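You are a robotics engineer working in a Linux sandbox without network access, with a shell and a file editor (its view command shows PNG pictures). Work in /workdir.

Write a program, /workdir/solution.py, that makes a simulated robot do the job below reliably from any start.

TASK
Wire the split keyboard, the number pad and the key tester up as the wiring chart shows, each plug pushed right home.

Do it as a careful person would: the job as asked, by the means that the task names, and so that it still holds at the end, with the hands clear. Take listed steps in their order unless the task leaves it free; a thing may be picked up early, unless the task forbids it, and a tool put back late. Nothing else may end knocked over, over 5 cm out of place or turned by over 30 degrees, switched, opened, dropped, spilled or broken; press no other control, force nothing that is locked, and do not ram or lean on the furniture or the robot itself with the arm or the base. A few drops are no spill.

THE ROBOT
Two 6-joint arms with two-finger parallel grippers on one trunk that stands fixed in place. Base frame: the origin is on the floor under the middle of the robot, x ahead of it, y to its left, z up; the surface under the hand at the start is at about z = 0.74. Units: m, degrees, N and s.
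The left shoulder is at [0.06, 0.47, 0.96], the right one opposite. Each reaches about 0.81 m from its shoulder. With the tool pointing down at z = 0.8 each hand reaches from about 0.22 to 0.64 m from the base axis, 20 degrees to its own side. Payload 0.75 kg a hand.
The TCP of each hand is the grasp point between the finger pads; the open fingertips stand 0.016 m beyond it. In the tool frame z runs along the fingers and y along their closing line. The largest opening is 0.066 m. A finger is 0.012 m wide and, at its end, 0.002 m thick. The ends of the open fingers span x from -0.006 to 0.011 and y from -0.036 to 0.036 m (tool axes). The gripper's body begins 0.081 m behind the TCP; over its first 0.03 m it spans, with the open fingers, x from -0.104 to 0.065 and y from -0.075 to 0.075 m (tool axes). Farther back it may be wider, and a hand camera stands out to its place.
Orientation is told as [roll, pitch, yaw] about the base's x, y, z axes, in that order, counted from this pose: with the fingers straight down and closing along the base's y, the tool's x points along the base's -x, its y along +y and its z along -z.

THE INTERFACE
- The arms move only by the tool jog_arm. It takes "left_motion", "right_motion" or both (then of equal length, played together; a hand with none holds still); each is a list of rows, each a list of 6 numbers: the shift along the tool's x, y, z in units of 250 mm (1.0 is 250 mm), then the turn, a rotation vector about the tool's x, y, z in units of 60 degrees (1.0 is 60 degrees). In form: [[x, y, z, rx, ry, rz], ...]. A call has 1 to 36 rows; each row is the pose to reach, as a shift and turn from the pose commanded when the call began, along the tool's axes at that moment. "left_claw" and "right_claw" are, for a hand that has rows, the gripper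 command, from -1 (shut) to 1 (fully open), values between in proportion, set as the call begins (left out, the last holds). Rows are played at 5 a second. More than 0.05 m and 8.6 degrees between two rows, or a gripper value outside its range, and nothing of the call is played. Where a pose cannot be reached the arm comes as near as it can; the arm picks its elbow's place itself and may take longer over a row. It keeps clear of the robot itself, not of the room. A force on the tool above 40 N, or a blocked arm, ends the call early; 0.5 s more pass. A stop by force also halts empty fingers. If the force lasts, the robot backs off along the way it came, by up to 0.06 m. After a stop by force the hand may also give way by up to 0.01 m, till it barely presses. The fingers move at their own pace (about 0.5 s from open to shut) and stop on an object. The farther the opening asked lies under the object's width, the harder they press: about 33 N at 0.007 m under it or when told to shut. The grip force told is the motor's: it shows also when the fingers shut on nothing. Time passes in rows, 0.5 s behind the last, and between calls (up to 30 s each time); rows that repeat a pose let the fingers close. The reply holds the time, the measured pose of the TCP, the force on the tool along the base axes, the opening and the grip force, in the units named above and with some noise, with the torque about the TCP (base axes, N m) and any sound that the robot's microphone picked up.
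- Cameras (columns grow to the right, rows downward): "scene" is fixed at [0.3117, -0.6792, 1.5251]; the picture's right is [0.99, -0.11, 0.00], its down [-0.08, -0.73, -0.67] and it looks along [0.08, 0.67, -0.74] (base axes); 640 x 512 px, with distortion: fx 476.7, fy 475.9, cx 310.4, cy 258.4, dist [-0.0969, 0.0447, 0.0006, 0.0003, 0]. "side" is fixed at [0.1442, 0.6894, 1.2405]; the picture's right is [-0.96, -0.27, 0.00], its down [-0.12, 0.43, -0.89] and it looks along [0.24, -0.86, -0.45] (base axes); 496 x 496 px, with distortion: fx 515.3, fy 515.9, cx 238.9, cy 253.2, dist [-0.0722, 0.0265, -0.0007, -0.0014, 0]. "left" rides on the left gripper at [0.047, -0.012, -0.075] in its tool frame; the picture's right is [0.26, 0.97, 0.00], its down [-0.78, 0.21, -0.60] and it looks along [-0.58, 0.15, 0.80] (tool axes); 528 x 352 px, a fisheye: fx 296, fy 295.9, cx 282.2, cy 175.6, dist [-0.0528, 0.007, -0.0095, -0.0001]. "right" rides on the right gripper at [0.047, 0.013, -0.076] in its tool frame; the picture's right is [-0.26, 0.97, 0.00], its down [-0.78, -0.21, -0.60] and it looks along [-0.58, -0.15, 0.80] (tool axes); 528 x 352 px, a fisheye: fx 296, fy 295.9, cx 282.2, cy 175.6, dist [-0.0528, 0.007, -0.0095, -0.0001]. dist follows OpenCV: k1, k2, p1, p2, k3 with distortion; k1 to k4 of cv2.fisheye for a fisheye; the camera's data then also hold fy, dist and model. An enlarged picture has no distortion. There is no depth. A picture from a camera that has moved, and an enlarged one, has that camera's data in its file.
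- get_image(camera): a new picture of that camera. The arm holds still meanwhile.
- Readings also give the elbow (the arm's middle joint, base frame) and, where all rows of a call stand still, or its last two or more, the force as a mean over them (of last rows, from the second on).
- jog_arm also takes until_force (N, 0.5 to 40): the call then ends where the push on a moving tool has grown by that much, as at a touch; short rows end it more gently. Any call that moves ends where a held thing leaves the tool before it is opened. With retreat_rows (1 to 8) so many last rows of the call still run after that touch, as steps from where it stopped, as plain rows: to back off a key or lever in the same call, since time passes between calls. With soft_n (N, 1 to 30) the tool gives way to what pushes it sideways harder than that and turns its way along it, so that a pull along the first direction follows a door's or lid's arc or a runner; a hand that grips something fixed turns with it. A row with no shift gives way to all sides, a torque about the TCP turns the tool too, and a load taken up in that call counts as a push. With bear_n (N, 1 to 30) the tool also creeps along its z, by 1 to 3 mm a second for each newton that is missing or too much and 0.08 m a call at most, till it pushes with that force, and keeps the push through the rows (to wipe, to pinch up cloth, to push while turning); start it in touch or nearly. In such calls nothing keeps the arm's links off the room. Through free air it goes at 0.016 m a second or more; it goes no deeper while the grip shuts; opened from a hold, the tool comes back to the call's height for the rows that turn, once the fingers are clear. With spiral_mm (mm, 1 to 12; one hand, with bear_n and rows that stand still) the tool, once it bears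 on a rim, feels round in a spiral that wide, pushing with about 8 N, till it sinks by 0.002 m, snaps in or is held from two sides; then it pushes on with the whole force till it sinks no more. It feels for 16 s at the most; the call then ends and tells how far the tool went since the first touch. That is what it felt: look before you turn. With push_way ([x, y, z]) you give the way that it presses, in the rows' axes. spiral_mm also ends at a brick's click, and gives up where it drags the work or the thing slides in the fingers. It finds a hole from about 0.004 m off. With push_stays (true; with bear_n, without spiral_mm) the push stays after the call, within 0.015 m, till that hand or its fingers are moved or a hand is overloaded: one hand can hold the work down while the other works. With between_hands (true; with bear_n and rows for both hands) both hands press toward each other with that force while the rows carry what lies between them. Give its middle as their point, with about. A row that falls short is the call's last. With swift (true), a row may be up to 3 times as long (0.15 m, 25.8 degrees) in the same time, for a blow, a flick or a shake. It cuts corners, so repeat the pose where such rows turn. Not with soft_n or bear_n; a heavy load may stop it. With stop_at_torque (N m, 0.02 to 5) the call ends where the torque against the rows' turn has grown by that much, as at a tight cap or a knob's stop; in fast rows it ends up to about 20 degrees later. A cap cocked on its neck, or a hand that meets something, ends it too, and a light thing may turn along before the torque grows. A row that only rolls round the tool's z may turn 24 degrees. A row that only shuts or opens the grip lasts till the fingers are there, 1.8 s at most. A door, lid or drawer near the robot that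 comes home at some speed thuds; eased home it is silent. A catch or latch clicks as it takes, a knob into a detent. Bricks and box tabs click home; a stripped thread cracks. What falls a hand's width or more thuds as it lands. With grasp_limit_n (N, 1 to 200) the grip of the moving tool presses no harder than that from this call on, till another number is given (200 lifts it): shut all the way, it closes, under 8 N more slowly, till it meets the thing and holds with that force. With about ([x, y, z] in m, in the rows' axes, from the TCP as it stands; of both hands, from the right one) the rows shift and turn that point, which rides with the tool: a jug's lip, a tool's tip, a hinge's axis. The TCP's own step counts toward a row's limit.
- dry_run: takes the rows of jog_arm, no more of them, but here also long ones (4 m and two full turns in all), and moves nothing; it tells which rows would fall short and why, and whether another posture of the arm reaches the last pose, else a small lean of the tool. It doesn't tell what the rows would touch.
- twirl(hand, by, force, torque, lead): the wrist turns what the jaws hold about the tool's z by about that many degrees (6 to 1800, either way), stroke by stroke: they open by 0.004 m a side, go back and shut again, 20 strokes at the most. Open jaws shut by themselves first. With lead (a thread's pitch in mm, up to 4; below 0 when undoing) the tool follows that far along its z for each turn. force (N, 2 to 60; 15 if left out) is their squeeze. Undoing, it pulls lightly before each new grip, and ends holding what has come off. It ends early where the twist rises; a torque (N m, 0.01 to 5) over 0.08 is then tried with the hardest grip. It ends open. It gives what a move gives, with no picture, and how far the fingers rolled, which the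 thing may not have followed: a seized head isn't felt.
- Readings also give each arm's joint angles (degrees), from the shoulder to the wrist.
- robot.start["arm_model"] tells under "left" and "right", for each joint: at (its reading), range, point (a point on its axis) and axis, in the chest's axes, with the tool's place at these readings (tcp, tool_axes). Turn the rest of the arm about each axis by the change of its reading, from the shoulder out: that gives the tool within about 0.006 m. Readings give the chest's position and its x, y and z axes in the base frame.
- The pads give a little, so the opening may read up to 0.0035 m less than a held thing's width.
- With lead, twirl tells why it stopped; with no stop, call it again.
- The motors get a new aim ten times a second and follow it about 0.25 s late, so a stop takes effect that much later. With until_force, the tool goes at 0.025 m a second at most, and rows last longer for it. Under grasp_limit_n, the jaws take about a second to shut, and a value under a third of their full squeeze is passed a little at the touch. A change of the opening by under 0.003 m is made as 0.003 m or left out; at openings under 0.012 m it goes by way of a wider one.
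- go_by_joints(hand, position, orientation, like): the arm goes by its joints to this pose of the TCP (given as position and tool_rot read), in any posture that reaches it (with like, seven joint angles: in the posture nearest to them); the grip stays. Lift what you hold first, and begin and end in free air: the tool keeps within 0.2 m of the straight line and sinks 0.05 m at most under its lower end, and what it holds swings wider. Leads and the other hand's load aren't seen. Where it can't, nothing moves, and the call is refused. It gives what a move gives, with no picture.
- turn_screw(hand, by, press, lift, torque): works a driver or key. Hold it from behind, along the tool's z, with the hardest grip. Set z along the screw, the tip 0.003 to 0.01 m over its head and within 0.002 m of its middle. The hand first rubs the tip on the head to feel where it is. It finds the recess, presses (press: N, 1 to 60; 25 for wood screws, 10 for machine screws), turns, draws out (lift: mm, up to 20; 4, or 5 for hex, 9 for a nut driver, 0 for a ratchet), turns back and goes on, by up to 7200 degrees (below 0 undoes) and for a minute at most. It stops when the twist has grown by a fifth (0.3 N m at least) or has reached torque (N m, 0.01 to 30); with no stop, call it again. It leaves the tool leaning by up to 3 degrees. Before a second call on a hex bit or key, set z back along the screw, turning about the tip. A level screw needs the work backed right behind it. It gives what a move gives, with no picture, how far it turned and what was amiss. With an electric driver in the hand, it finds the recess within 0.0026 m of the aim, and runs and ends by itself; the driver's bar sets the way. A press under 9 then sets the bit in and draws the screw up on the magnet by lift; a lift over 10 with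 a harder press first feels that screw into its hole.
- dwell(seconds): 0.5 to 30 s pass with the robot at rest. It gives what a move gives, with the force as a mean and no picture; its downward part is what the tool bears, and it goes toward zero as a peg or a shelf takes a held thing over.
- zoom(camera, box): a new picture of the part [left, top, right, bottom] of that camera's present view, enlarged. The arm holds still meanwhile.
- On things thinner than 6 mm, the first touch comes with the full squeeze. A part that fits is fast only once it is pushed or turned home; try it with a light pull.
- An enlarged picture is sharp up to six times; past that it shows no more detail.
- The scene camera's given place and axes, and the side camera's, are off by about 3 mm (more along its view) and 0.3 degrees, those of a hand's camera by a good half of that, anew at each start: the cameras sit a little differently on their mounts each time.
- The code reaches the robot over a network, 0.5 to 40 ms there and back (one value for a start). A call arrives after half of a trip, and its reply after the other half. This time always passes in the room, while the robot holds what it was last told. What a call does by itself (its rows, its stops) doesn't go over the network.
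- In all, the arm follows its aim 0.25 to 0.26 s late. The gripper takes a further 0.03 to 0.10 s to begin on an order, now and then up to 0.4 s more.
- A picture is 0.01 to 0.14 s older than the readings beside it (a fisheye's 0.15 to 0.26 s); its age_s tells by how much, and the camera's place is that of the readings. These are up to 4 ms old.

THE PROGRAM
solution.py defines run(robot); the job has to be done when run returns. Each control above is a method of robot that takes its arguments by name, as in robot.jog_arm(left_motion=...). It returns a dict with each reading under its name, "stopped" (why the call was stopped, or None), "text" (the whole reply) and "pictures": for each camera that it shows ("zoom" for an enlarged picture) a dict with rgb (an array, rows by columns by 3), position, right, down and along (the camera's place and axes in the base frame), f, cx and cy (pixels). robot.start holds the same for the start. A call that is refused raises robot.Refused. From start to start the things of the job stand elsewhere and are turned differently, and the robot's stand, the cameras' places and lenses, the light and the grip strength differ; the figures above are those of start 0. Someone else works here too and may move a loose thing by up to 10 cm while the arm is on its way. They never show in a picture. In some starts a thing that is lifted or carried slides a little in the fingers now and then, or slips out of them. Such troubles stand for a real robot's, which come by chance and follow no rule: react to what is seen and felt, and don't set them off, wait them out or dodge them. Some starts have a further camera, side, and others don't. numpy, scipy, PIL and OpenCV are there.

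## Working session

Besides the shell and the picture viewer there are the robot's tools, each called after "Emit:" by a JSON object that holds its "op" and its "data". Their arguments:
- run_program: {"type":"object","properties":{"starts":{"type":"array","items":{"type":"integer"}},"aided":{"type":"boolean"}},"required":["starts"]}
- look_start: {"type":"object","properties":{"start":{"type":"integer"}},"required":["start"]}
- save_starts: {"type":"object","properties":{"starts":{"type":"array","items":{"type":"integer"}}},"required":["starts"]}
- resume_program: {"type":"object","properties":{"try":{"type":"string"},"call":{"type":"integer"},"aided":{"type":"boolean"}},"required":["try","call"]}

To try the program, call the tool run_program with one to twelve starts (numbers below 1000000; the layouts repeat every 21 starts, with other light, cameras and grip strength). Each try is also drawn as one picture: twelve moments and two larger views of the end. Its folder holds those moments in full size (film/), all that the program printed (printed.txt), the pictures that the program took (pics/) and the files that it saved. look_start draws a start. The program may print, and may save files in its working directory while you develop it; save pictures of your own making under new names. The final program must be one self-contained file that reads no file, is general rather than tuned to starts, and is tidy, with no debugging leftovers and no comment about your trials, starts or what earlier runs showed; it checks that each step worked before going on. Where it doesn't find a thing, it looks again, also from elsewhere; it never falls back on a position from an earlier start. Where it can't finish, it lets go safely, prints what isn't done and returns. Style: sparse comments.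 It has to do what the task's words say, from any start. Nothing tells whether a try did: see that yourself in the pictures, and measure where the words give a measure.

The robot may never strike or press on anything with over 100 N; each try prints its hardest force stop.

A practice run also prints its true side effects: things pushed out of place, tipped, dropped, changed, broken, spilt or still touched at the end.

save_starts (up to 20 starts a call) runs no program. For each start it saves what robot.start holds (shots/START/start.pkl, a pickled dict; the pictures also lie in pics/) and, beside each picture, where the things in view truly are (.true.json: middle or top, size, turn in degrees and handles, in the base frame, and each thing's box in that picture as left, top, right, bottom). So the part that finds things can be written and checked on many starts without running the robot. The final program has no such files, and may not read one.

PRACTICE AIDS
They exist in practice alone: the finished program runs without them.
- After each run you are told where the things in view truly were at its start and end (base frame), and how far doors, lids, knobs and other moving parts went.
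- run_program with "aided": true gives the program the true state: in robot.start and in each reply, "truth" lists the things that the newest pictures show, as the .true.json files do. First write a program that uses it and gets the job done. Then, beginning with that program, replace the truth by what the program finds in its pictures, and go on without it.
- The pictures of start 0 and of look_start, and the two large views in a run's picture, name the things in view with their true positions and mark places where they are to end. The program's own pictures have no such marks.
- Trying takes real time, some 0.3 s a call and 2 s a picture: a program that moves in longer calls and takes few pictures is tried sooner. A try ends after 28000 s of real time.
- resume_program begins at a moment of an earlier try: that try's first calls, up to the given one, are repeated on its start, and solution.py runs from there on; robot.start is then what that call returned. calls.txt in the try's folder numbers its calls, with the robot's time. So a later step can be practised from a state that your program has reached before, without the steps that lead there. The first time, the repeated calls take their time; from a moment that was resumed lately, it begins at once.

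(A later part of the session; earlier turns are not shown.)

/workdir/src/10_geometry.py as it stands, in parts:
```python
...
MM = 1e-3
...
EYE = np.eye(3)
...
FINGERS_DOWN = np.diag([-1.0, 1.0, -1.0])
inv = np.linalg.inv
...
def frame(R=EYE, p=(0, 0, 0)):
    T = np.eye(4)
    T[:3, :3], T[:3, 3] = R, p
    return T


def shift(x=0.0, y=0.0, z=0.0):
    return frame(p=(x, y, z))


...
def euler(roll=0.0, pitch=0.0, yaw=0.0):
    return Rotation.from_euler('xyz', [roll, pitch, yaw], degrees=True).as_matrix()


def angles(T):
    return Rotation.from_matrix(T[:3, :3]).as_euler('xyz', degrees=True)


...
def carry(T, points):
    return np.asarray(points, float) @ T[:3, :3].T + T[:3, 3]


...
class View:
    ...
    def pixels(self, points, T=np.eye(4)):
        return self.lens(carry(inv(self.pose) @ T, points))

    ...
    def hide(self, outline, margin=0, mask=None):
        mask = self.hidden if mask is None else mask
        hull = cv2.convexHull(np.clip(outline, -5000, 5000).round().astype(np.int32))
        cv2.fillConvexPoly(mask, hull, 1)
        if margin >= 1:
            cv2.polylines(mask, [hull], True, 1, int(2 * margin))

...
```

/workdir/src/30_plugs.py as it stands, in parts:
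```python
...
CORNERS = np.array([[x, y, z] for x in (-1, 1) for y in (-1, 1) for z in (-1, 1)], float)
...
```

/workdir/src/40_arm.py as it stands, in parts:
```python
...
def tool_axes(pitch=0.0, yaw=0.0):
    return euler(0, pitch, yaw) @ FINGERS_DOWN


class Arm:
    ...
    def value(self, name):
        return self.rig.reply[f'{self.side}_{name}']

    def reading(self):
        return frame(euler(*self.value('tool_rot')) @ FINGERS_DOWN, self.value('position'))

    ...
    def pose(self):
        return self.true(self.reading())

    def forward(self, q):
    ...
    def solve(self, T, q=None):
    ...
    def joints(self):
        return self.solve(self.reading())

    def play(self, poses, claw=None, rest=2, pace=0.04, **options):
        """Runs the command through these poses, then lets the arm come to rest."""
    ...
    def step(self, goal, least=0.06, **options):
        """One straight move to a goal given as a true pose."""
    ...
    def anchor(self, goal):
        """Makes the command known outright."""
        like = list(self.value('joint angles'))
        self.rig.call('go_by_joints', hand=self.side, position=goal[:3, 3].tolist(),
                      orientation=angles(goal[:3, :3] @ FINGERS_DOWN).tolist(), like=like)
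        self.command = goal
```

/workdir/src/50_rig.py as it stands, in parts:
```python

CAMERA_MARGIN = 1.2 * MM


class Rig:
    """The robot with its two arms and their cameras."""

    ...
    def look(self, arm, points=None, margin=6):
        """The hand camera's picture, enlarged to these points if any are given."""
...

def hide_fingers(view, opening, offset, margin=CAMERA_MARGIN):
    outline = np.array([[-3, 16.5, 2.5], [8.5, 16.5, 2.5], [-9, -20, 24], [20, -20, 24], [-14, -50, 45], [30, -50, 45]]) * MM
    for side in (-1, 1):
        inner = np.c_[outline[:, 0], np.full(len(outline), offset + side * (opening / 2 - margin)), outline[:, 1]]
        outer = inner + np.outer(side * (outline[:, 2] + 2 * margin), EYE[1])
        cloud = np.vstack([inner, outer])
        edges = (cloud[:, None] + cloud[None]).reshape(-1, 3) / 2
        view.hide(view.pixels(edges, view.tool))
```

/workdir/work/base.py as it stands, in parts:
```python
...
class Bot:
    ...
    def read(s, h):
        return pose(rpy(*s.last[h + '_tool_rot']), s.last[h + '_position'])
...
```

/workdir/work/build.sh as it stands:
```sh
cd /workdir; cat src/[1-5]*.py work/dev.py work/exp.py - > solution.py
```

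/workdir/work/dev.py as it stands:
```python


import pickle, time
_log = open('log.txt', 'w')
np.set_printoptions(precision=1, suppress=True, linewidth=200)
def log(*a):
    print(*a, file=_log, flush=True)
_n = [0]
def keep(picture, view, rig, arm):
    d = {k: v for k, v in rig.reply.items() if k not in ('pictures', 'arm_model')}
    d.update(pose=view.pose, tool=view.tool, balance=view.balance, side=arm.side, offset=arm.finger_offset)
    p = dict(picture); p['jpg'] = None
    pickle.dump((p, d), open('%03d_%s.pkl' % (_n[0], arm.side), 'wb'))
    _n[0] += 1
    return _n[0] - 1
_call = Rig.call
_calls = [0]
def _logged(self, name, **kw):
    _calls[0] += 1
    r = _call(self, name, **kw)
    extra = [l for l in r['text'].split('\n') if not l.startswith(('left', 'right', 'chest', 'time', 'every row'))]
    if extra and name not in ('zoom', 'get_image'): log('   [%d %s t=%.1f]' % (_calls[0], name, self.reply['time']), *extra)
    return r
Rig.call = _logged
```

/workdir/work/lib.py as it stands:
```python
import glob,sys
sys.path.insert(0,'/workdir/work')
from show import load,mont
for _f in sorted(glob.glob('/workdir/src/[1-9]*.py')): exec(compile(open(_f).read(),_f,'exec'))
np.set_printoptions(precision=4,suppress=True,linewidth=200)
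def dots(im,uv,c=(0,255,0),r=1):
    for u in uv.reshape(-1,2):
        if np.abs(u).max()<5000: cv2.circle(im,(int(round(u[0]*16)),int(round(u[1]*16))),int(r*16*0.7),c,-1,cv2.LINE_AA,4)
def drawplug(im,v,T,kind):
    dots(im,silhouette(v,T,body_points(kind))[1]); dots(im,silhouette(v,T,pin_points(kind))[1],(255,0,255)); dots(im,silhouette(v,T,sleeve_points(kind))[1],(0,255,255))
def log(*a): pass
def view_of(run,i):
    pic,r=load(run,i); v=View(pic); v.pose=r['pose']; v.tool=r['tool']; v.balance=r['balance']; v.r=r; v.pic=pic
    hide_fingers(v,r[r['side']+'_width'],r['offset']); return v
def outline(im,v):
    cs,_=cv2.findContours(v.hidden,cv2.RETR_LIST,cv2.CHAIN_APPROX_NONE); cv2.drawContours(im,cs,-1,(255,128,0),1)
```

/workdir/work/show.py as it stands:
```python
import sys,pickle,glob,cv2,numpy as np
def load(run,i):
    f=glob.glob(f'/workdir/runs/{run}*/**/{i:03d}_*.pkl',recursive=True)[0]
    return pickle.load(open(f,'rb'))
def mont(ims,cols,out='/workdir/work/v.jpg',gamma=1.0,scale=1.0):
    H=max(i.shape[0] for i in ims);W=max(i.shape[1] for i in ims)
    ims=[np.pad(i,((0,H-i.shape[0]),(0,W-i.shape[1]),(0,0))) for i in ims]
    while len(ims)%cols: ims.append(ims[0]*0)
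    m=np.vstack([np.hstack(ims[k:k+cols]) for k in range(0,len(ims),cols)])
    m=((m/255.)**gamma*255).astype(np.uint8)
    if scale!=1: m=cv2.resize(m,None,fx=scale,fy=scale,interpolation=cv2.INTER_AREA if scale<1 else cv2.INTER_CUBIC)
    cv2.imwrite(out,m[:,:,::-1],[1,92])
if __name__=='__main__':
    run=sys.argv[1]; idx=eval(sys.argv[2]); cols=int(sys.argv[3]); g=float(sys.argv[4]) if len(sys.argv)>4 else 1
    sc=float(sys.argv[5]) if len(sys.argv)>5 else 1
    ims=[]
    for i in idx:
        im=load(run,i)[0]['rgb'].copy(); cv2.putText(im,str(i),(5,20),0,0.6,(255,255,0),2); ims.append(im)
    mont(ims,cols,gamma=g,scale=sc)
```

```bash
cd /workdir && cat runs/009_start0/log.txt | cut -c1-220 | head -70; python3 work/show.py 009 "[1,2,3,4,6,8]" 3 0.8
```

```text
pic 0
socket [482.   79.4 769.3] [ 0.  -0.  -5.2] [-0.9  3.  -0.1]
pic 1
  plug yellow usb_a [432.3 190.4 746.8] [  1.6   2.  -13.9] 1.75 [1.  0.6]
pic 2
plug [429.9 190.1 748. ] [ -0.2   3.4 -13.7] 0.37962962962962965
settle 1 [-0.2  0.2 -0.6]
down pos [413.3 193.2 759.1] [ -0.2 -21.9 -13.8] F [-5.2  2.2  7.8] lead [-0.23, 0.92, 0.38, -1.2, -0.14, 1.5] tau [0.75, -2.3, 0.5, 0.14, 0.26, -0.03]
grip 14.8 32.7
pic 3
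sight H [-11.4   3.4  16.4] [-0.  25.2  0. ] 0.00 S [482.   79.4 769.3] [ 0.  -0.  -5.2] 0.00 TIP [-54.9 104.   11.5] [-0.5  3.7 -9. ]
settle 3 [-1.3  0.7 -0.6]
pic 4
sight H [-11.4   3.4  16.4] [-0.  25.2  0. ] 0.00 S [482.   79.4 769.3] [ 0.  -0.  -5.2] 0.00 TIP [-12.7   0.5  -1. ] [ 0.2  0.  -0.1]
settle 2 [ 0.2 -1.1  1. ]
pic 5
sight H [-11.4   3.4  16.4] [ 0.  25.2  0. ] 0.00 S [482.   79.4 769.3] [ 0.  -0.  -5.2] 0.00 TIP [-4.3 -1.1  0.8] [-0.1 -0.2 -0.3]
settle 18 [-0.2 -0.4  0.3]
pic 6
sight H [-11.5   2.7  16.4] [-0.  25.2  0. ] 0.00 S [482.   79.4 769.3] [ 0.  -0.  -5.2] 0.00 TIP [-1.3 -1.2 -0.1] [-0.2  0.   0.2]
push pos [457.8  77.3 782.7] [ -0.3 -25.1  -4.7] F [-9.8  1.9 -0.5] lead [-0.39, 0.62, -0.35, 0.03, -0.03, -0.45] tau [3.16, 1.66, 2.87, 1.05, 0.79, -0.07]
pic 7
sight H [-11.5   2.7  16.4] [-0.  25.2  0. ] 0.00 S [482.   79.4 769.3] [ 0.  -0.  -5.2] 0.00 TIP [ 1.9 -1.5  2.8] [-0.4  0.1  0.3]
push pos [464.6  75.8 783.3] [ -0.6 -25.2  -4.6] F [-7.2  0.1 -3. ] lead [-0.23, 0.55, -0.06, -0.1, 0.12, -0.22] tau [2.84, 2.57, 2.6, 1.03, 0.44, -0.02]
pic 8
sight H [-11.5   2.7  16.4] [-0.  25.2  0. ] 0.00 S [482.4  79.3 769.3] [ 0.  -0.  -5.2] 0.00 TIP [ 8.3 -2.5  3.8] [-0.6 -0.   0.3]
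push pos [465.5  75.8 783.3] [ -0.1 -24.8  -4.7] F [-14.    5.1   2. ] lead [-0.57, 0.81, -0.43, -0.23, -0.53, -0.36] tau [3.44, 1.18, 3.88, 1.3, 1.66, 0.01]
pic 9
sight H [-11.5   2.7  16.4] [-0.  25.2 -0. ] 0.00 S [483.2  79.2 769.3] [ 0.  -0.  -5.2] 0.00 TIP [ 8.  -2.6  3.4] [-0.2  0.4  0.4]
push pos [465.5  74.2 782.3] [ -0.  -24.3  -4.8] F [-19.3   7.2   4.3] lead [-0.97, 0.99, -0.82, -0.61, -0.83, -0.5] tau [4.67, 0.77, 4.87, 1.7, 2.31, 0.03]
pic 10
sight H [-11.5   2.7  16.4] [ 0.  25.2  0. ] 0.00 S [483.3  79.2 769.3] [ 0.  -0.  -5.2] 0.00 TIP [ 8.3 -3.8  2. ] [0.  0.9 0.4]
push pos [465.7  72.6 780.3] [  0.3 -23.8  -5.1] F [-22.4   8.8   5. ] lead [-1.37, 1.02, -1.13, -0.87, -1.12, -0.48] tau [5.21, 1.04, 5.79, 2.01, 2.87, 0.09]
pic 11
sight H [-11.5   2.7  16.4] [ 0.  25.2  0. ] 0.00 S [483.5  79.2 769.3] [ 0.  -0.  -5.2] 0.00 TIP [ 8.2 -5.5  0.1] [0.2 1.4 0.3]
push pos [466.7  71.6 777. ] [  0.6 -23.4  -5.4] F [-23.4  10.1   4.3] lead [-1.7, 0.87, -1.43, -0.84, -1.3, -0.67] tau [5.04, 1.83, 6.61, 2.09, 3.31, 0.12]
pic 12
sight H [-11.1   1.4  15.3] [-0.2 26.   0.4] 0.56 S [484.6  79.1 769.3] [ 0.  -0.  -5.2] 0.00 TIP [ 7.1 -7.7 -2.7] [0.2 2.5 0.4]
push pos [467.8  71.4 774.2] [  0.9 -22.9  -5.4] F [-25.9  12.2   4.5] lead [-1.91, 0.9, -1.92, -1.0, -1.4, -0.88] tau [5.08, 2.32, 7.62, 2.26, 3.91, 0.16]
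pic 13
sight H [-11.1   1.4  15.3] [ 0. 26. -0.] 0.00 S [484.8  79.1 769.3] [ 0.  -0.  -5.2] 0.00 TIP [ 8.2 -7.8 -5.8] [0.8 3.1 0.2]
push pos [469.2  70.  771.1] [  1.1 -22.4  -5.6] F [-27.2  12.8   3.2] lead [-2.19, 0.69, -2.01, -1.21, -1.69, -0.88] tau [5.37, 3.36, 8.43, 2.53, 4.18, 0.22]
pic 14
sight H [-11.1   1.4  15.3] [-0. 26.  0.] 0.00 S [486.2  79.  769.3] [ 0.  -0.  -5.2] 0.00 TIP [ 8.3 -9.1 -9. ] [1.  3.5 0.1]
push pos [471.2  68.4 767.7] [  1.1 -22.1  -5.7] F [-27.2  12.    1.2] lead [-2.4, 0.53, -2.31, -1.25, -1.49, -1.1] tau [5.72, 4.49, 8.82, 2.69, 4.11, 0.22]
pic 15
sight H [-11.5   1.   14.9] [ 0.  26.6 -0. ] 0.00 S [489.6  78.7 769. ] [ 0.  -0.  -5.3] 0.53 TIP [  7.3 -11.1 -11.8] [1.1 4.5 0.1]
push pos [473.5  65.9 765.2] [  1.1 -21.8  -5.9] F [-29.4  11.6   1.1] lead [-2.64, 0.34, -2.34, -1.42, -1.48, -1.08] tau [6.89, 4.8, 9.16, 2.94, 4.18, 0.18]
pic 16
sight H [-11.5   1.   14.9] [-0.  26.6 -0. ] 0.00 S [495.5  78.7 770.4] [-0.1 -0.1 -4.2] 0.96 TIP [  3.4 -13.9 -15.7] [ 1.1  4.9 -1.3]
push pos [474.3  63.8 764.9] [  1.4 -21.3  -6.3] F [-33.7  14.6   3.8] lead [-2.99, 0.47, -2.48, -1.74, -1.98, -0.8] tau [7.47, 4.29, 10.03, 3.17, 5.08, 0.12]
pic 17
sight H [-10.3  -0.1  15.5] [-0.3 25.7  0.6] 0.68 S [495.8  75.1 770.2] [-0.2 -0.1 -2.1] 0.81 TIP [  2.3 -13.5 -17.1] [ 1.   4.5 -3. ]
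   [67 jog_arm t=61.5] stops so far: 1, the hardest at 40 N stopped in row 3 (left hand): the force on the tool passed its limit at 40 N (the readings are from after the stop); the commanded pose is now the measured one
push pos [474.6  61.2 765.5] [  1.5 -21.   -6.6] F [-36.6  17.6   6.3] lead [-3.44, 0.8, -2.89, -1.85, -2.24, -0.88] tau [7.67, 3.57, 10.51, 3.18, 5.68, 0.01]
pic 18
sight H [-8.8 -0.8 14.8] [-0.1 25.7  0.4] 0.70 S [494.5  69.7 771.8] [-0.4 -0.1 -0.1] 0.76 TIP [  1.6 -11.1 -18.1] [ 1.5  4.7 -5.6]
   [69 jog_arm t=62.9] stops so far: 1, the hardest at 40 N
push pos [474.3  60.6 767.2] [  1.6 -20.6  -6.7] F [-5.5  4.   2.1] lead [-3.8, 1.53, -3.86, -1.98, -2.45, -1.09] tau [0.58, -0.0, 1.5, 0.32, 1.03, 0.02]
pic 19
sight H [-8.6 -0.9 14.6] [ 0.  26.2  0. ] 0.74 S [495.2  71.1 769.9] [-0.5 -0.1  0.7] 0.53 TIP [  0.6 -13.3 -15.1] [ 2.   5.6 -6.6]
   [71 jog_arm t=64.3] stops so far: 1, the hardest at 40 N
push pos [474.5  58.5 765.9] [  1.7 -20.4  -6.9] F [-9.3  5.7  3.2] lead [-4.24, 1.71, -4.38, -1.95, -2.5, -1.43] tau [1.45, 0.1, 2.42, 0.63, 1.62, 0.02]
pic 20
sight H [-8.7 -0.9 14.8] [ 0.  26.2  0.1] 0.83 S [495.2  69.9 770.3] [-0.4 -0.1  0.8] 0.72 TIP [  0.5 -14.  -16.6] [ 1.9  6.  -6.8]
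```

View /workdir/work/v.jpg

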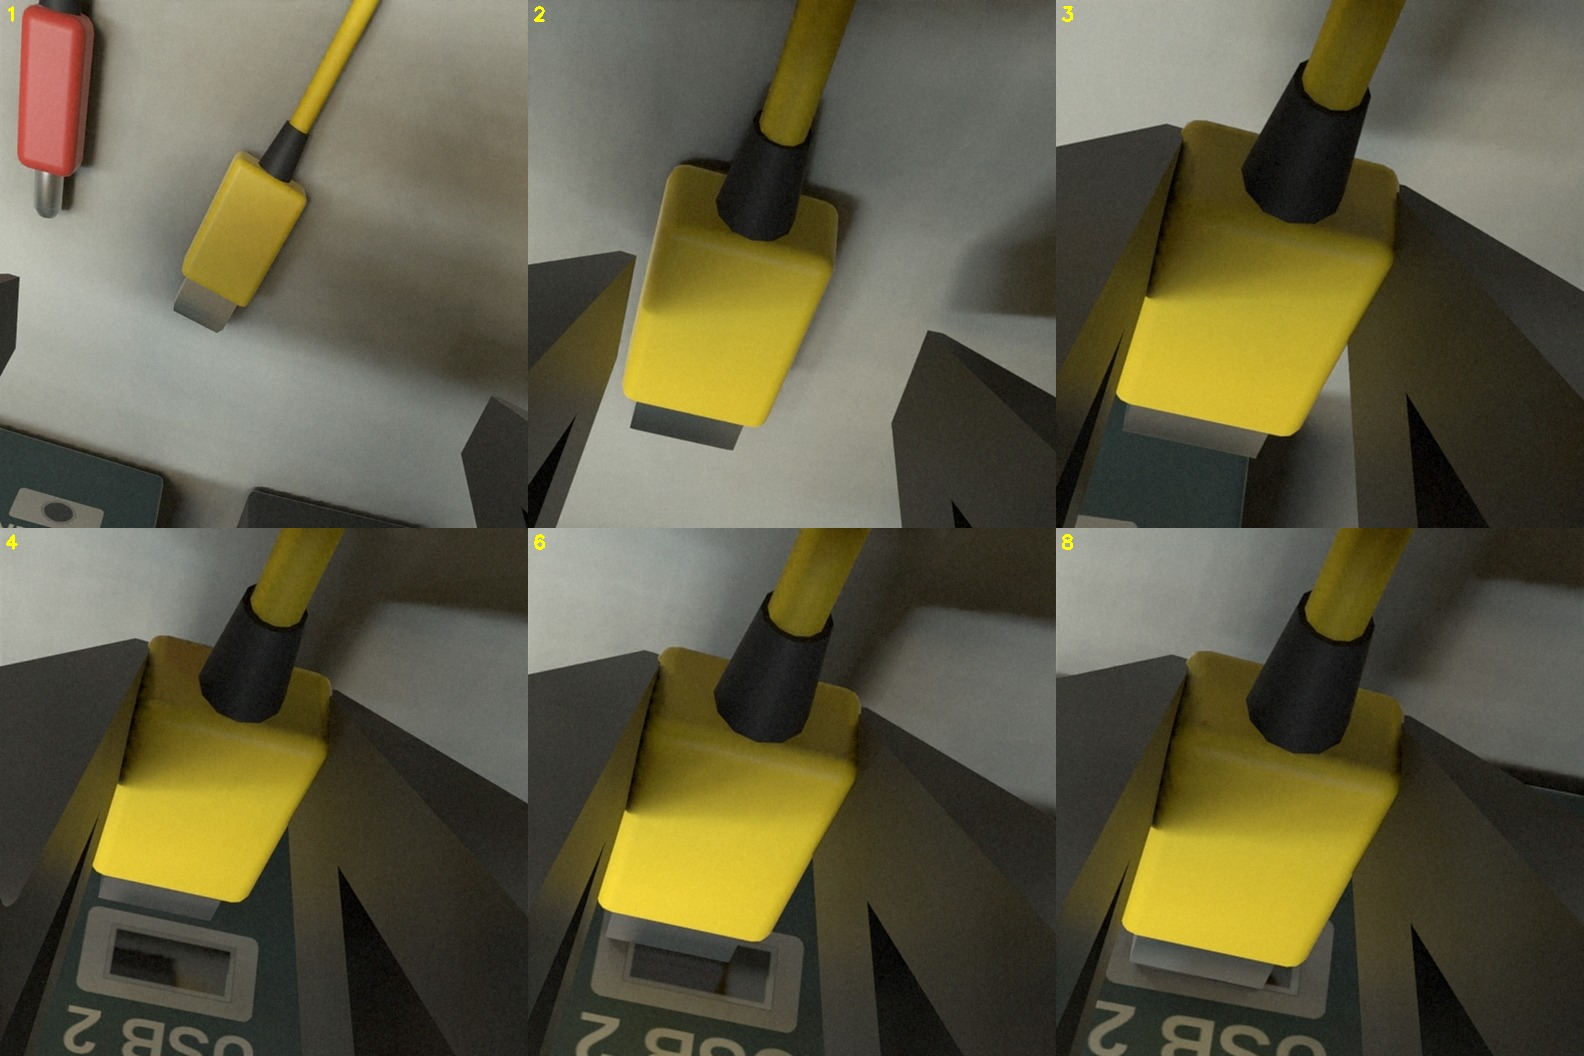

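```bash
cd /workdir/work && cat > d1.py <<'E'
from lib import *
ims=[]
for i in (2,3,4,6):
    v=view_of('009',i); im=v.rgb.astype(np.uint8).copy(); outline(im,v)
    print(i,v.r['offset'],v.r['left_width'],v.model,v.dist,v.f,v.centre, v.hidden.mean())
    H=frame(FINGERS_DOWN@euler(0,25.2),np.array([-11.4,3.4,16.4])*MM)
    drawplug(im,v,v.tool@H,'usb_a')
    ims.append(im)
mont(ims,2,gamma=0.8)
E
python3 d1.py
```

```text
2 0.0 0.0269 None None [1048.1 1048.1] [225.3 544.2] 0.2286178546831956
3 0.0 0.0148 None None [1311.6 1311.6] [191.9 469.6] 0.6275037304866851
4 0.003423171484476961 0.0148 None None [1108.1 1108.1] [204.1 402.3] 0.6901041666666666
6 0.0034231714844769473 0.0148 None None [1219.2 1219.2] [191.9 443.5] 0.6545067148760331
```

View /workdir/work/v.jpg

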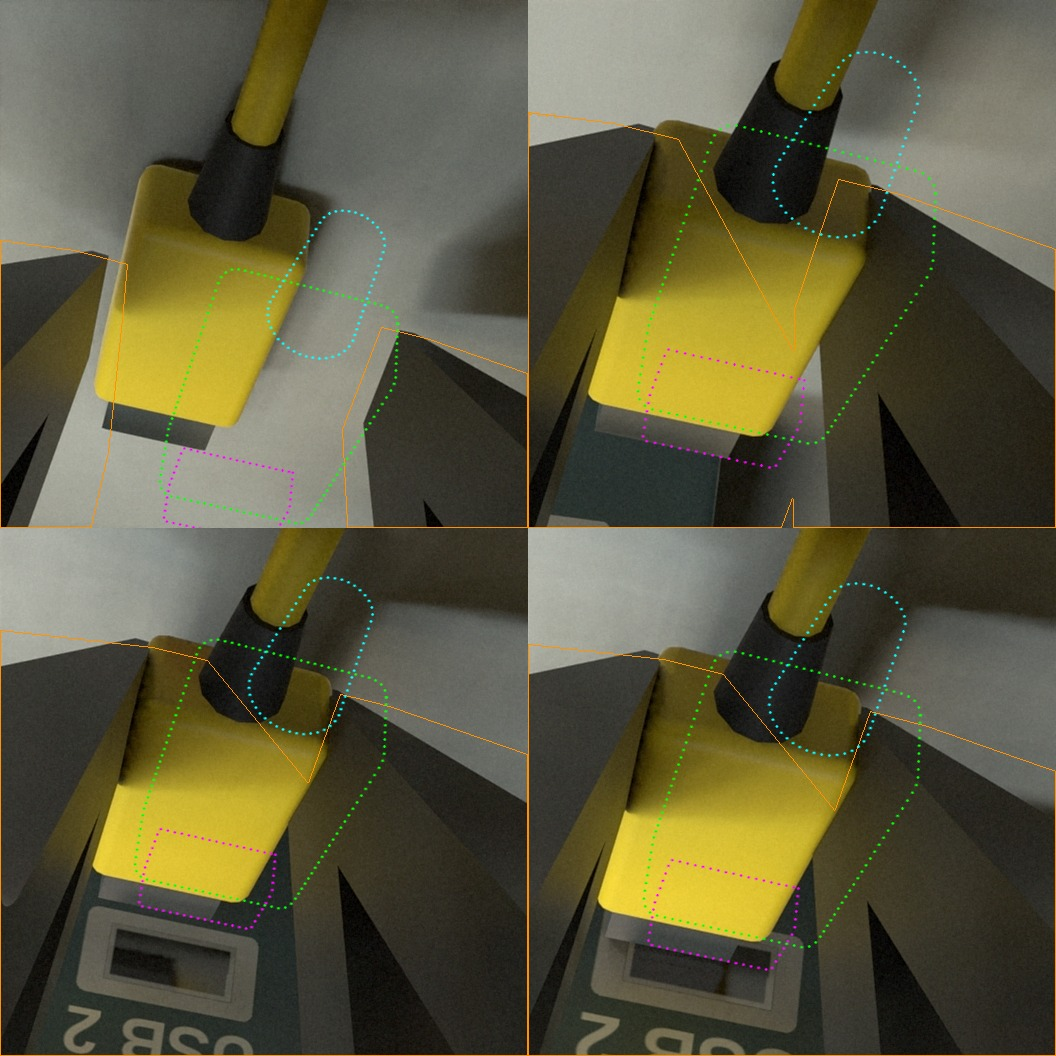

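```bash
cd /workdir && cat >> work/exp.py <<'E'

def raw(arm, tag):
    q = arm.joints(); T, J = arm.forward(q)
    F = np.array(arm.value('contact_force'))
    Fm = np.array(arm.rig.reply.get(arm.side + '_mean force', F))
    tau = J.T @ np.r_[Fm, arm.value('wrist_torque')]
    lead = np.degrees(arm.solve(arm.command, q) - q)
    log(tag, 'pos', arm.pose()[:3, 3] * 1e3, angles(arm.pose()[:3, :3] @ FINGERS_DOWN), 'F', Fm, 'lead', lead.round(2).tolist(), 'tau', tau.round(2).tolist())
    _rows.append((tag, q, lead, tau, Fm, arm.reading(), arm.command))
    pickle.dump(_rows, open('rows.pk', 'wb'))
_rows = []
E
sh work/build.sh <<'E'
def run(robot):
    rig = Rig(robot)
    for arm in rig.arms:
        arm.anchor(frame(tool_axes(10), [0.33, arm.sign * 0.2, 0.86]))
        for w in (66, 40, 27, 20, 15, 10):
            arm.play([arm.command], claw=w * MM, rest=4)
            rig.look(arm, carry(arm.pose(), CORNERS * [0.02, 0.04, 0.02]))
    arm = rig.arms[1]
    arm.anchor(frame(tool_axes(0), [0.30, -0.3, 0.95]))
    arm = rig.arms[0]
    arm.anchor(frame(tool_axes(-22), [0.40, 0.125, 0.85]))
    arm.play([arm.command], claw=0, rest=3)
    raw(arm, 'anchor')
    for k in range(3):
        arm.step(frame(tool_axes(-22), [0.455, 0.125, 0.795]), rest=3); raw(arm, 'step')
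    for k in range(22):
        ok = arm.play([shift(0.004) @ arm.command], rest=3)
        raw(arm, 'push')
        if not ok or arm.value('contact_force')[0] < -30: break
    for k in range(10):
        ok = arm.play([shift(-0.004) @ arm.command], rest=3)
        raw(arm, 'back')
E
```

```text
(no output)
```

Emit:
{"op": "run_program", "data": {"starts": [0], "aided": true}}

```text
start 0: the program ran to its end; ended at 68 s after 60 calls; force stops 1, the hardest at 40 N; side effects: none; picture: runs/010_start0/film.png
truly, at the start (base frame, m): red cable middle [0.319, 0.101, 0.743]; red plug middle [0.41, 0.156, 0.745], turned -87.0 degrees; red plug middle [0.416, 0.056, 0.745], turned -87.0 degrees; yellow cable middle [0.321, 0.167, 0.744]; yellow plug middle [0.424, 0.196, 0.744], turned -102.0 degrees; yellow plug middle [0.402, 0.099, 0.744], turned -102.0 degrees; blue cable middle [0.277, -0.125, 0.742]; blue plug middle [0.374, -0.021, 0.744], turned -85.0 degrees; blue plug middle [0.391, -0.21, 0.744], turned -84.0 degrees; green cable middle [0.319, -0.365, 0.743]; green plug middle [0.396, -0.289, 0.745], turned -73.0 degrees; green plug middle [0.426, -0.384, 0.745], turned -73.0 degrees; key tester middle [0.538, 0.128, 0.767], turned -93.0 degrees; power pack middle [0.538, 0.249, 0.773], turned -89.0 degrees; main keyboard half middle [0.535, -0.157, 0.761], turned -93.0 degrees; number pad middle [0.528, -0.015, 0.761], turned -96.0 degrees
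truly, at the end (base frame, m): red cable middle [0.319, 0.101, 0.743]; red plug middle [0.41, 0.156, 0.745], turned -87.0 degrees; red plug middle [0.416, 0.056, 0.745], turned -87.0 degrees; yellow cable middle [0.321, 0.167, 0.744]; yellow plug middle [0.424, 0.196, 0.744], turned -102.0 degrees; yellow plug middle [0.402, 0.099, 0.744], turned -102.0 degrees; blue cable middle [0.277, -0.125, 0.742]; blue plug middle [0.374, -0.021, 0.744], turned -85.0 degrees; blue plug middle [0.391, -0.21, 0.744], turned -84.0 degrees; green cable middle [0.319, -0.365, 0.743]; green plug middle [0.396, -0.289, 0.745], turned -73.0 degrees; green plug middle [0.426, -0.384, 0.745], turned -73.0 degrees; key tester middle [0.548, 0.125, 0.767], turned -89.0 degrees; power pack middle [0.538, 0.249, 0.773], turned -89.0 degrees; number pad middle [0.528, -0.015, 0.761], turned -96.0 degrees; main keyboard half middle [0.535, -0.157, 0.761], turned -93.0 degrees
```

```bash
cd /workdir && grep -v ^pic runs/010_start0/log.txt | cut -c1-200; python3 work/show.py 010 "[2,4,5,8,10,11]" 3 0.55
```

```text
anchor pos [397.4 130.5 842.6] [  1.  -21.1  -0.3] F [-0.6  1.5  0.8] lead [0.23, -0.4, -0.74, -0.27, -0.04, 0.35] tau [-0.34, -0.14, 0.37, -0.01, 0.34, 0.02]
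step pos [455.5 127.5 791.3] [  0.1 -21.9  -0.1] F [-0.9  1.5  0.7] lead [-0.02, -0.44, -1.17, -0.2, 0.2, -0.34] tau [-0.28, -0.03, 0.47, 0.0, 0.33, -0.0]
step pos [453.1 124.2 796.8] [  0.2 -21.6   0.1] F [-0.   0.1 -1.5] lead [0.33, -1.87, -0.9, -0.07, 0.02, 0.31] tau [-0.01, 0.74, 0.42, 0.05, 0.03, -0.0]
step pos [453.4 126.1 794.2] [  0.2 -21.8  -0.2] F [ 0.6 -0.6  0.5] lead [-0.06, -0.32, -0.52, -0.31, -0.0, 0.6] tau [0.01, -0.38, -0.44, -0.04, -0.17, 0.0]
push pos [455.  129.  792.2] [  0.5 -21.6   0. ] F [-2.2  1.7  0.7] lead [-0.08, -0.16, -1.25, -0.05, 0.08, 0.03] tau [0.09, 0.07, 0.78, 0.09, 0.42, -0.02]
push pos [459.4 128.  791.8] [  0.4 -21.6   0. ] F [-1.7  1.5  0.4] lead [-0.1, -0.31, -1.04, -0.13, 0.11, 0.1] tau [-0.02, 0.14, 0.67, 0.08, 0.36, 0.03]
push pos [463.5 127.9 790.8] [  0.4 -21.6   0. ] F [-1.9  1.8  0.5] lead [-0.1, -0.43, -1.02, -0.07, 0.2, 0.03] tau [-0.06, 0.14, 0.76, 0.04, 0.44, -0.01]
push pos [467.1 127.9 791.3] [  0.5 -21.6   0. ] F [-1.8  1.9  0.7] lead [-0.16, -0.36, -1.03, -0.0, 0.04, -0.06] tau [-0.16, 0.1, 0.77, 0.09, 0.47, 0.01]
push pos [472.3 128.7 791.3] [  0.5 -21.6   0.1] F [-1.9  1.8  0.8] lead [0.0, -0.41, -0.93, -0.03, 0.01, 0.04] tau [-0.1, -0.04, 0.64, 0.05, 0.41, 0.03]
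push pos [475.2 127.8 791.5] [  0.5 -21.6   0. ] F [-2.1  1.9  0.6] lead [-0.15, -0.34, -1.01, -0.0, -0.0, -0.04] tau [-0.06, 0.17, 0.84, 0.06, 0.5, -0.0]
push pos [479.2 127.9 791.2] [  0.5 -21.5   0. ] F [-2.2  1.9  0.5] lead [-0.11, -0.37, -0.98, -0.13, -0.04, 0.1] tau [-0.03, 0.2, 0.86, 0.11, 0.49, 0.02]
push pos [479.2 126.5 788.9] [  0.6 -21.    0. ] F [-5.4  2.8  0.7] lead [-0.45, -0.47, -1.15, -0.48, -0.24, -0.03] tau [0.66, 0.64, 1.87, 0.41, 0.98, 0.03]
push pos [479.5 125.8 788.3] [  1.1 -20.6  -0.4] F [-10.1   5.3   3.5] lead [-0.8, -0.42, -1.29, -0.56, -0.79, 0.06] tau [1.32, -0.19, 2.68, 0.56, 1.6, -0.03]
push pos [480.3 124.6 788.2] [  1.2 -20.4  -0.6] F [-12.5   6.4   4.7] lead [-1.11, -0.23, -1.61, -0.63, -0.89, -0.03] tau [1.68, -0.43, 3.15, 0.71, 1.97, 0.0]
push pos [482.3 121.1 786.7] [  1.1 -20.3  -1. ] F [-12.1   5.1   3.4] lead [-1.46, -0.47, -1.43, -0.78, -0.79, 0.12] tau [2.1, 0.13, 3.16, 0.79, 1.83, -0.02]
push pos [484.1 119.1 785.9] [  1.  -20.3  -1.1] F [-11.7   4.2   3. ] lead [-1.75, -0.45, -1.65, -0.71, -0.59, -0.16] tau [2.35, 0.27, 3.01, 0.84, 1.7, -0.03]
push pos [486.7 116.6 785.7] [  1.1 -20.1  -1.4] F [-11.2   3.9   1.9] lead [-2.0, -0.62, -1.28, -0.92, -0.96, 0.09] tau [2.3, 0.78, 3.13, 0.9, 1.68, 0.01]
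push pos [489.1 115.2 786. ] [  1.  -20.2  -1.6] F [-11.7   3.5   2.1] lead [-2.2, -0.43, -1.61, -0.8, -0.71, -0.04] tau [2.64, 0.73, 3.12, 0.98, 1.72, 0.03]
push pos [490.  114.  785.1] [  1.1 -19.9  -1.8] F [-15.2   5.2   4.2] lead [-2.46, -0.35, -1.87, -0.96, -0.81, -0.03] tau [3.19, 0.19, 3.72, 1.16, 2.25, 0.02]
push pos [489.8 112.8 783.4] [  1.3 -19.3  -1.7] F [-20.9   8.3   6.8] lead [-2.79, -0.39, -2.0, -1.29, -1.29, -0.23] tau [3.78, -0.32, 4.88, 1.42, 3.19, 0.14]
push pos [489.9 112.7 783.2] [  1.7 -18.9  -1.7] F [-26.8  13.1  10.7] lead [-3.1, -0.18, -2.36, -1.26, -1.8, -0.57] tau [3.82, -1.43, 6.01, 1.47, 4.3, 0.18]
   [50 jog_arm t=54.5] stops so far: 1, the hardest at 40 N stopped in row 4 (left hand): the force on the tool passed its limit at 40 N (the readings are from after the stop); the commanded pose is n
push pos [489.5 110.  782.3] [  1.7 -18.3  -1.9] F [-32.6  15.6  13.8] lead [-3.47, -0.17, -2.43, -1.8, -2.16, -0.37] tau [4.98, -1.72, 7.45, 1.93, 5.6, 0.05]
   [51 jog_arm t=55.8] stops so far: 1, the hardest at 40 N
back pos [487.7 113.  779.1] [  2.5 -18.3  -2.1] F [ 1.9 -1.9 -0.5] lead [-3.29, -0.79, -1.93, -1.28, -2.57, -0.38] tau [0.13, -0.13, -0.72, -0.04, -0.45, -0.01]
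   [52 jog_arm t=57.1] stops so far: 1, the hardest at 40 N
back pos [482.9 114.8 775.1] [  2.6 -17.9  -2. ] F [ 2.5 -1.9 -1.5] lead [-3.17, -1.14, -2.06, -1.58, -2.42, -0.25] tau [-0.03, 0.25, -0.64, -0.09, -0.54, -0.02]
   [53 jog_arm t=58.4] stops so far: 1, the hardest at 40 N
back pos [479.  114.9 774.9] [  2.5 -17.7  -1.9] F [ 2.5 -2.4 -1.3] lead [-3.1, -1.24, -1.86, -1.96, -2.53, 0.01] tau [0.11, 0.12, -0.79, -0.04, -0.6, -0.0]
   [54 jog_arm t=59.8] stops so far: 1, the hardest at 40 N
back pos [475.3 114.  775.8] [  2.5 -17.7  -1.8] F [ 2.6 -2.1 -1.3] lead [-3.17, -1.36, -1.46, -2.09, -2.83, 0.01] tau [-0.02, 0.1, -0.79, -0.05, -0.59, -0.0]
   [55 jog_arm t=61.1] stops so far: 1, the hardest at 40 N
back pos [470.6 114.8 776.1] [  2.5 -17.8  -1.9] F [ 2.4 -2.3 -1.4] lead [-3.21, -1.15, -1.86, -2.0, -2.56, -0.03] tau [0.13, 0.16, -0.75, -0.06, -0.57, -0.02]
   [56 jog_arm t=62.4] stops so far: 1, the hardest at 40 N
back pos [466.8 114.3 777.2] [  2.5 -17.8  -1.9] F [ 2.5 -2.3 -1.2] lead [-3.25, -1.16, -1.61, -2.14, -2.78, 0.09] tau [0.05, 0.07, -0.81, -0.09, -0.56, -0.02]
   [57 jog_arm t=63.7] stops so far: 1, the hardest at 40 N
back pos [462.7 114.3 777.7] [  2.5 -17.8  -1.9] F [ 2.4 -2.3 -1.3] lead [-3.28, -1.14, -1.56, -2.23, -2.84, 0.15] tau [0.1, 0.14, -0.77, -0.04, -0.57, -0.0]
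   [58 jog_arm t=65.0] stops so far: 1, the hardest at 40 N
back pos [459.1 115.4 777.5] [  2.5 -17.9  -1.8] F [ 2.3 -2.5 -1.5] lead [-3.21, -1.11, -1.71, -2.14, -2.66, 0.02] tau [0.17, 0.19, -0.79, -0.04, -0.59, 0.0]
   [59 jog_arm t=66.3] stops so far: 1, the hardest at 40 N
back pos [455.2 115.8 778.5] [  2.5 -17.9  -1.9] F [ 2.2 -2.  -1.1] lead [-3.19, -0.99, -1.74, -2.27, -2.69, 0.26] tau [-0.01, 0.08, -0.72, -0.08, -0.47, -0.01]
   [60 jog_arm t=67.7] stops so far: 1, the hardest at 40 N
back pos [450.5 115.2 778.9] [  2.5 -17.9  -1.8] F [ 2.3 -2.3 -1.9] lead [-3.33, -1.0, -1.64, -2.33, -2.82, 0.11] tau [0.09, 0.45, -0.62, -0.03, -0.55, -0.02]
```

View /workdir/work/v.jpg

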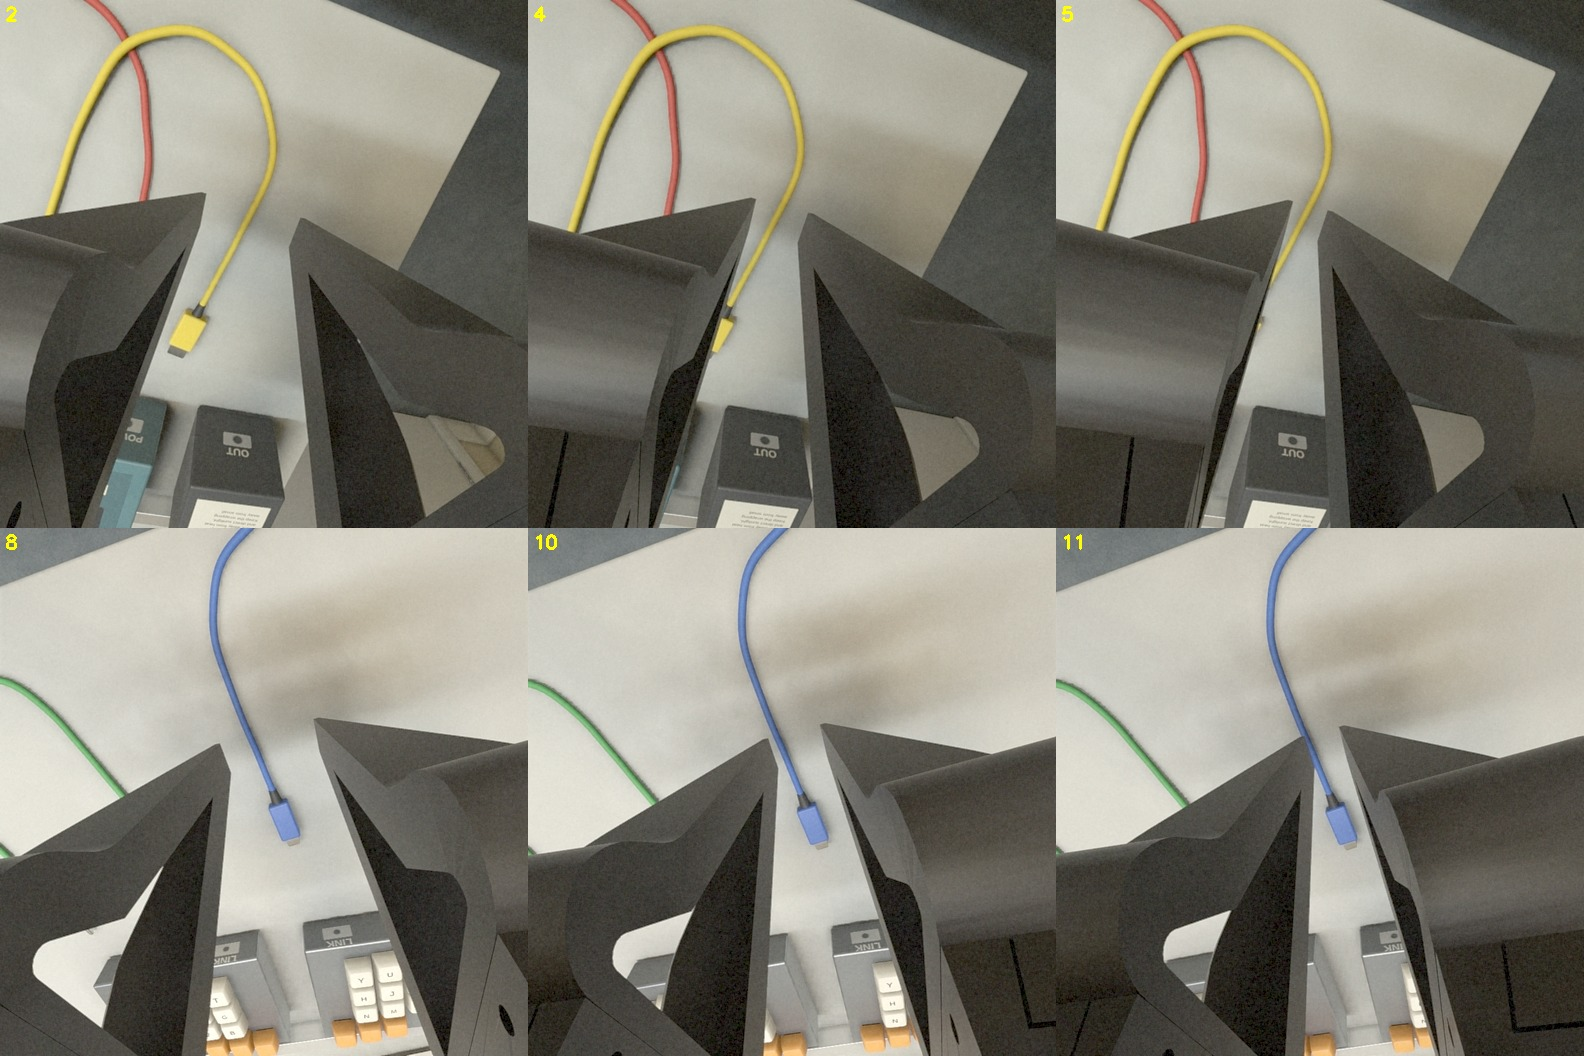

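```bash
cd /workdir && python3 - <<'E'
import re
s=open('src/50_rig.py').read()
i=s.index('def hide_fingers')
s=s[:i]+'''def hide_fingers(view, opening, offset, margin=CAMERA_MARGIN):
    x, z, thickness = FINGER.T * MM
    for side in (-1, 1):
        inner = np.c_[x, offset + side * (opening / 2 - margin + FINGER_LEAN * (z.max() - z)), z]
        cloud = np.vstack([inner, inner + np.outer(side * (thickness + 2 * margin), EYE[1])])
        view.hide(view.pixels((cloud[:, None] + cloud[None]).reshape(-1, 3) / 2, view.tool))
'''
s=s.replace("CAMERA_MARGIN = 1.2 * MM\n","""CAMERA_MARGIN = 1.2 * MM
# Corners of a finger's inner face in the tool frame (x, z), and its thickness there.
FINGER = np.array([[-3, 16.5, 2.5], [8.5, 16.5, 2.5], [-9, -20, 24], [20, -20, 24], [-14, -50, 45], [30, -50, 45]])
FINGER_LEAN = 0.075
""")
open('src/50_rig.py','w').write(s)
E
cd work; cat > d1.py <<'E'
from lib import *
ims=[]
for i in (0,2,5,6,8,11):
    v=view_of('010',i); v.hidden[:]=0; hide_fingers(v,v.r[v.r['side']+'_width'],0,0); im=v.rgb.astype(np.uint8).copy(); outline(im,v)
    print(i,v.r[v.r['side']+'_width'], (inv(v.tool)@v.pose)[:3,3])
    ims.append(im)
mont(ims,3,gamma=0.6)
E
python3 d1.py
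```

```text
0 0.0659 [ 0.0461 -0.0131 -0.0757]
2 0.0269 [ 0.0461 -0.0131 -0.0757]
5 0.0101 [ 0.0461 -0.0131 -0.0757]
6 0.0659 [ 0.0484  0.0116 -0.0756]
8 0.0269 [ 0.0484  0.0116 -0.0756]
11 0.0101 [ 0.0484  0.0116 -0.0756]
```

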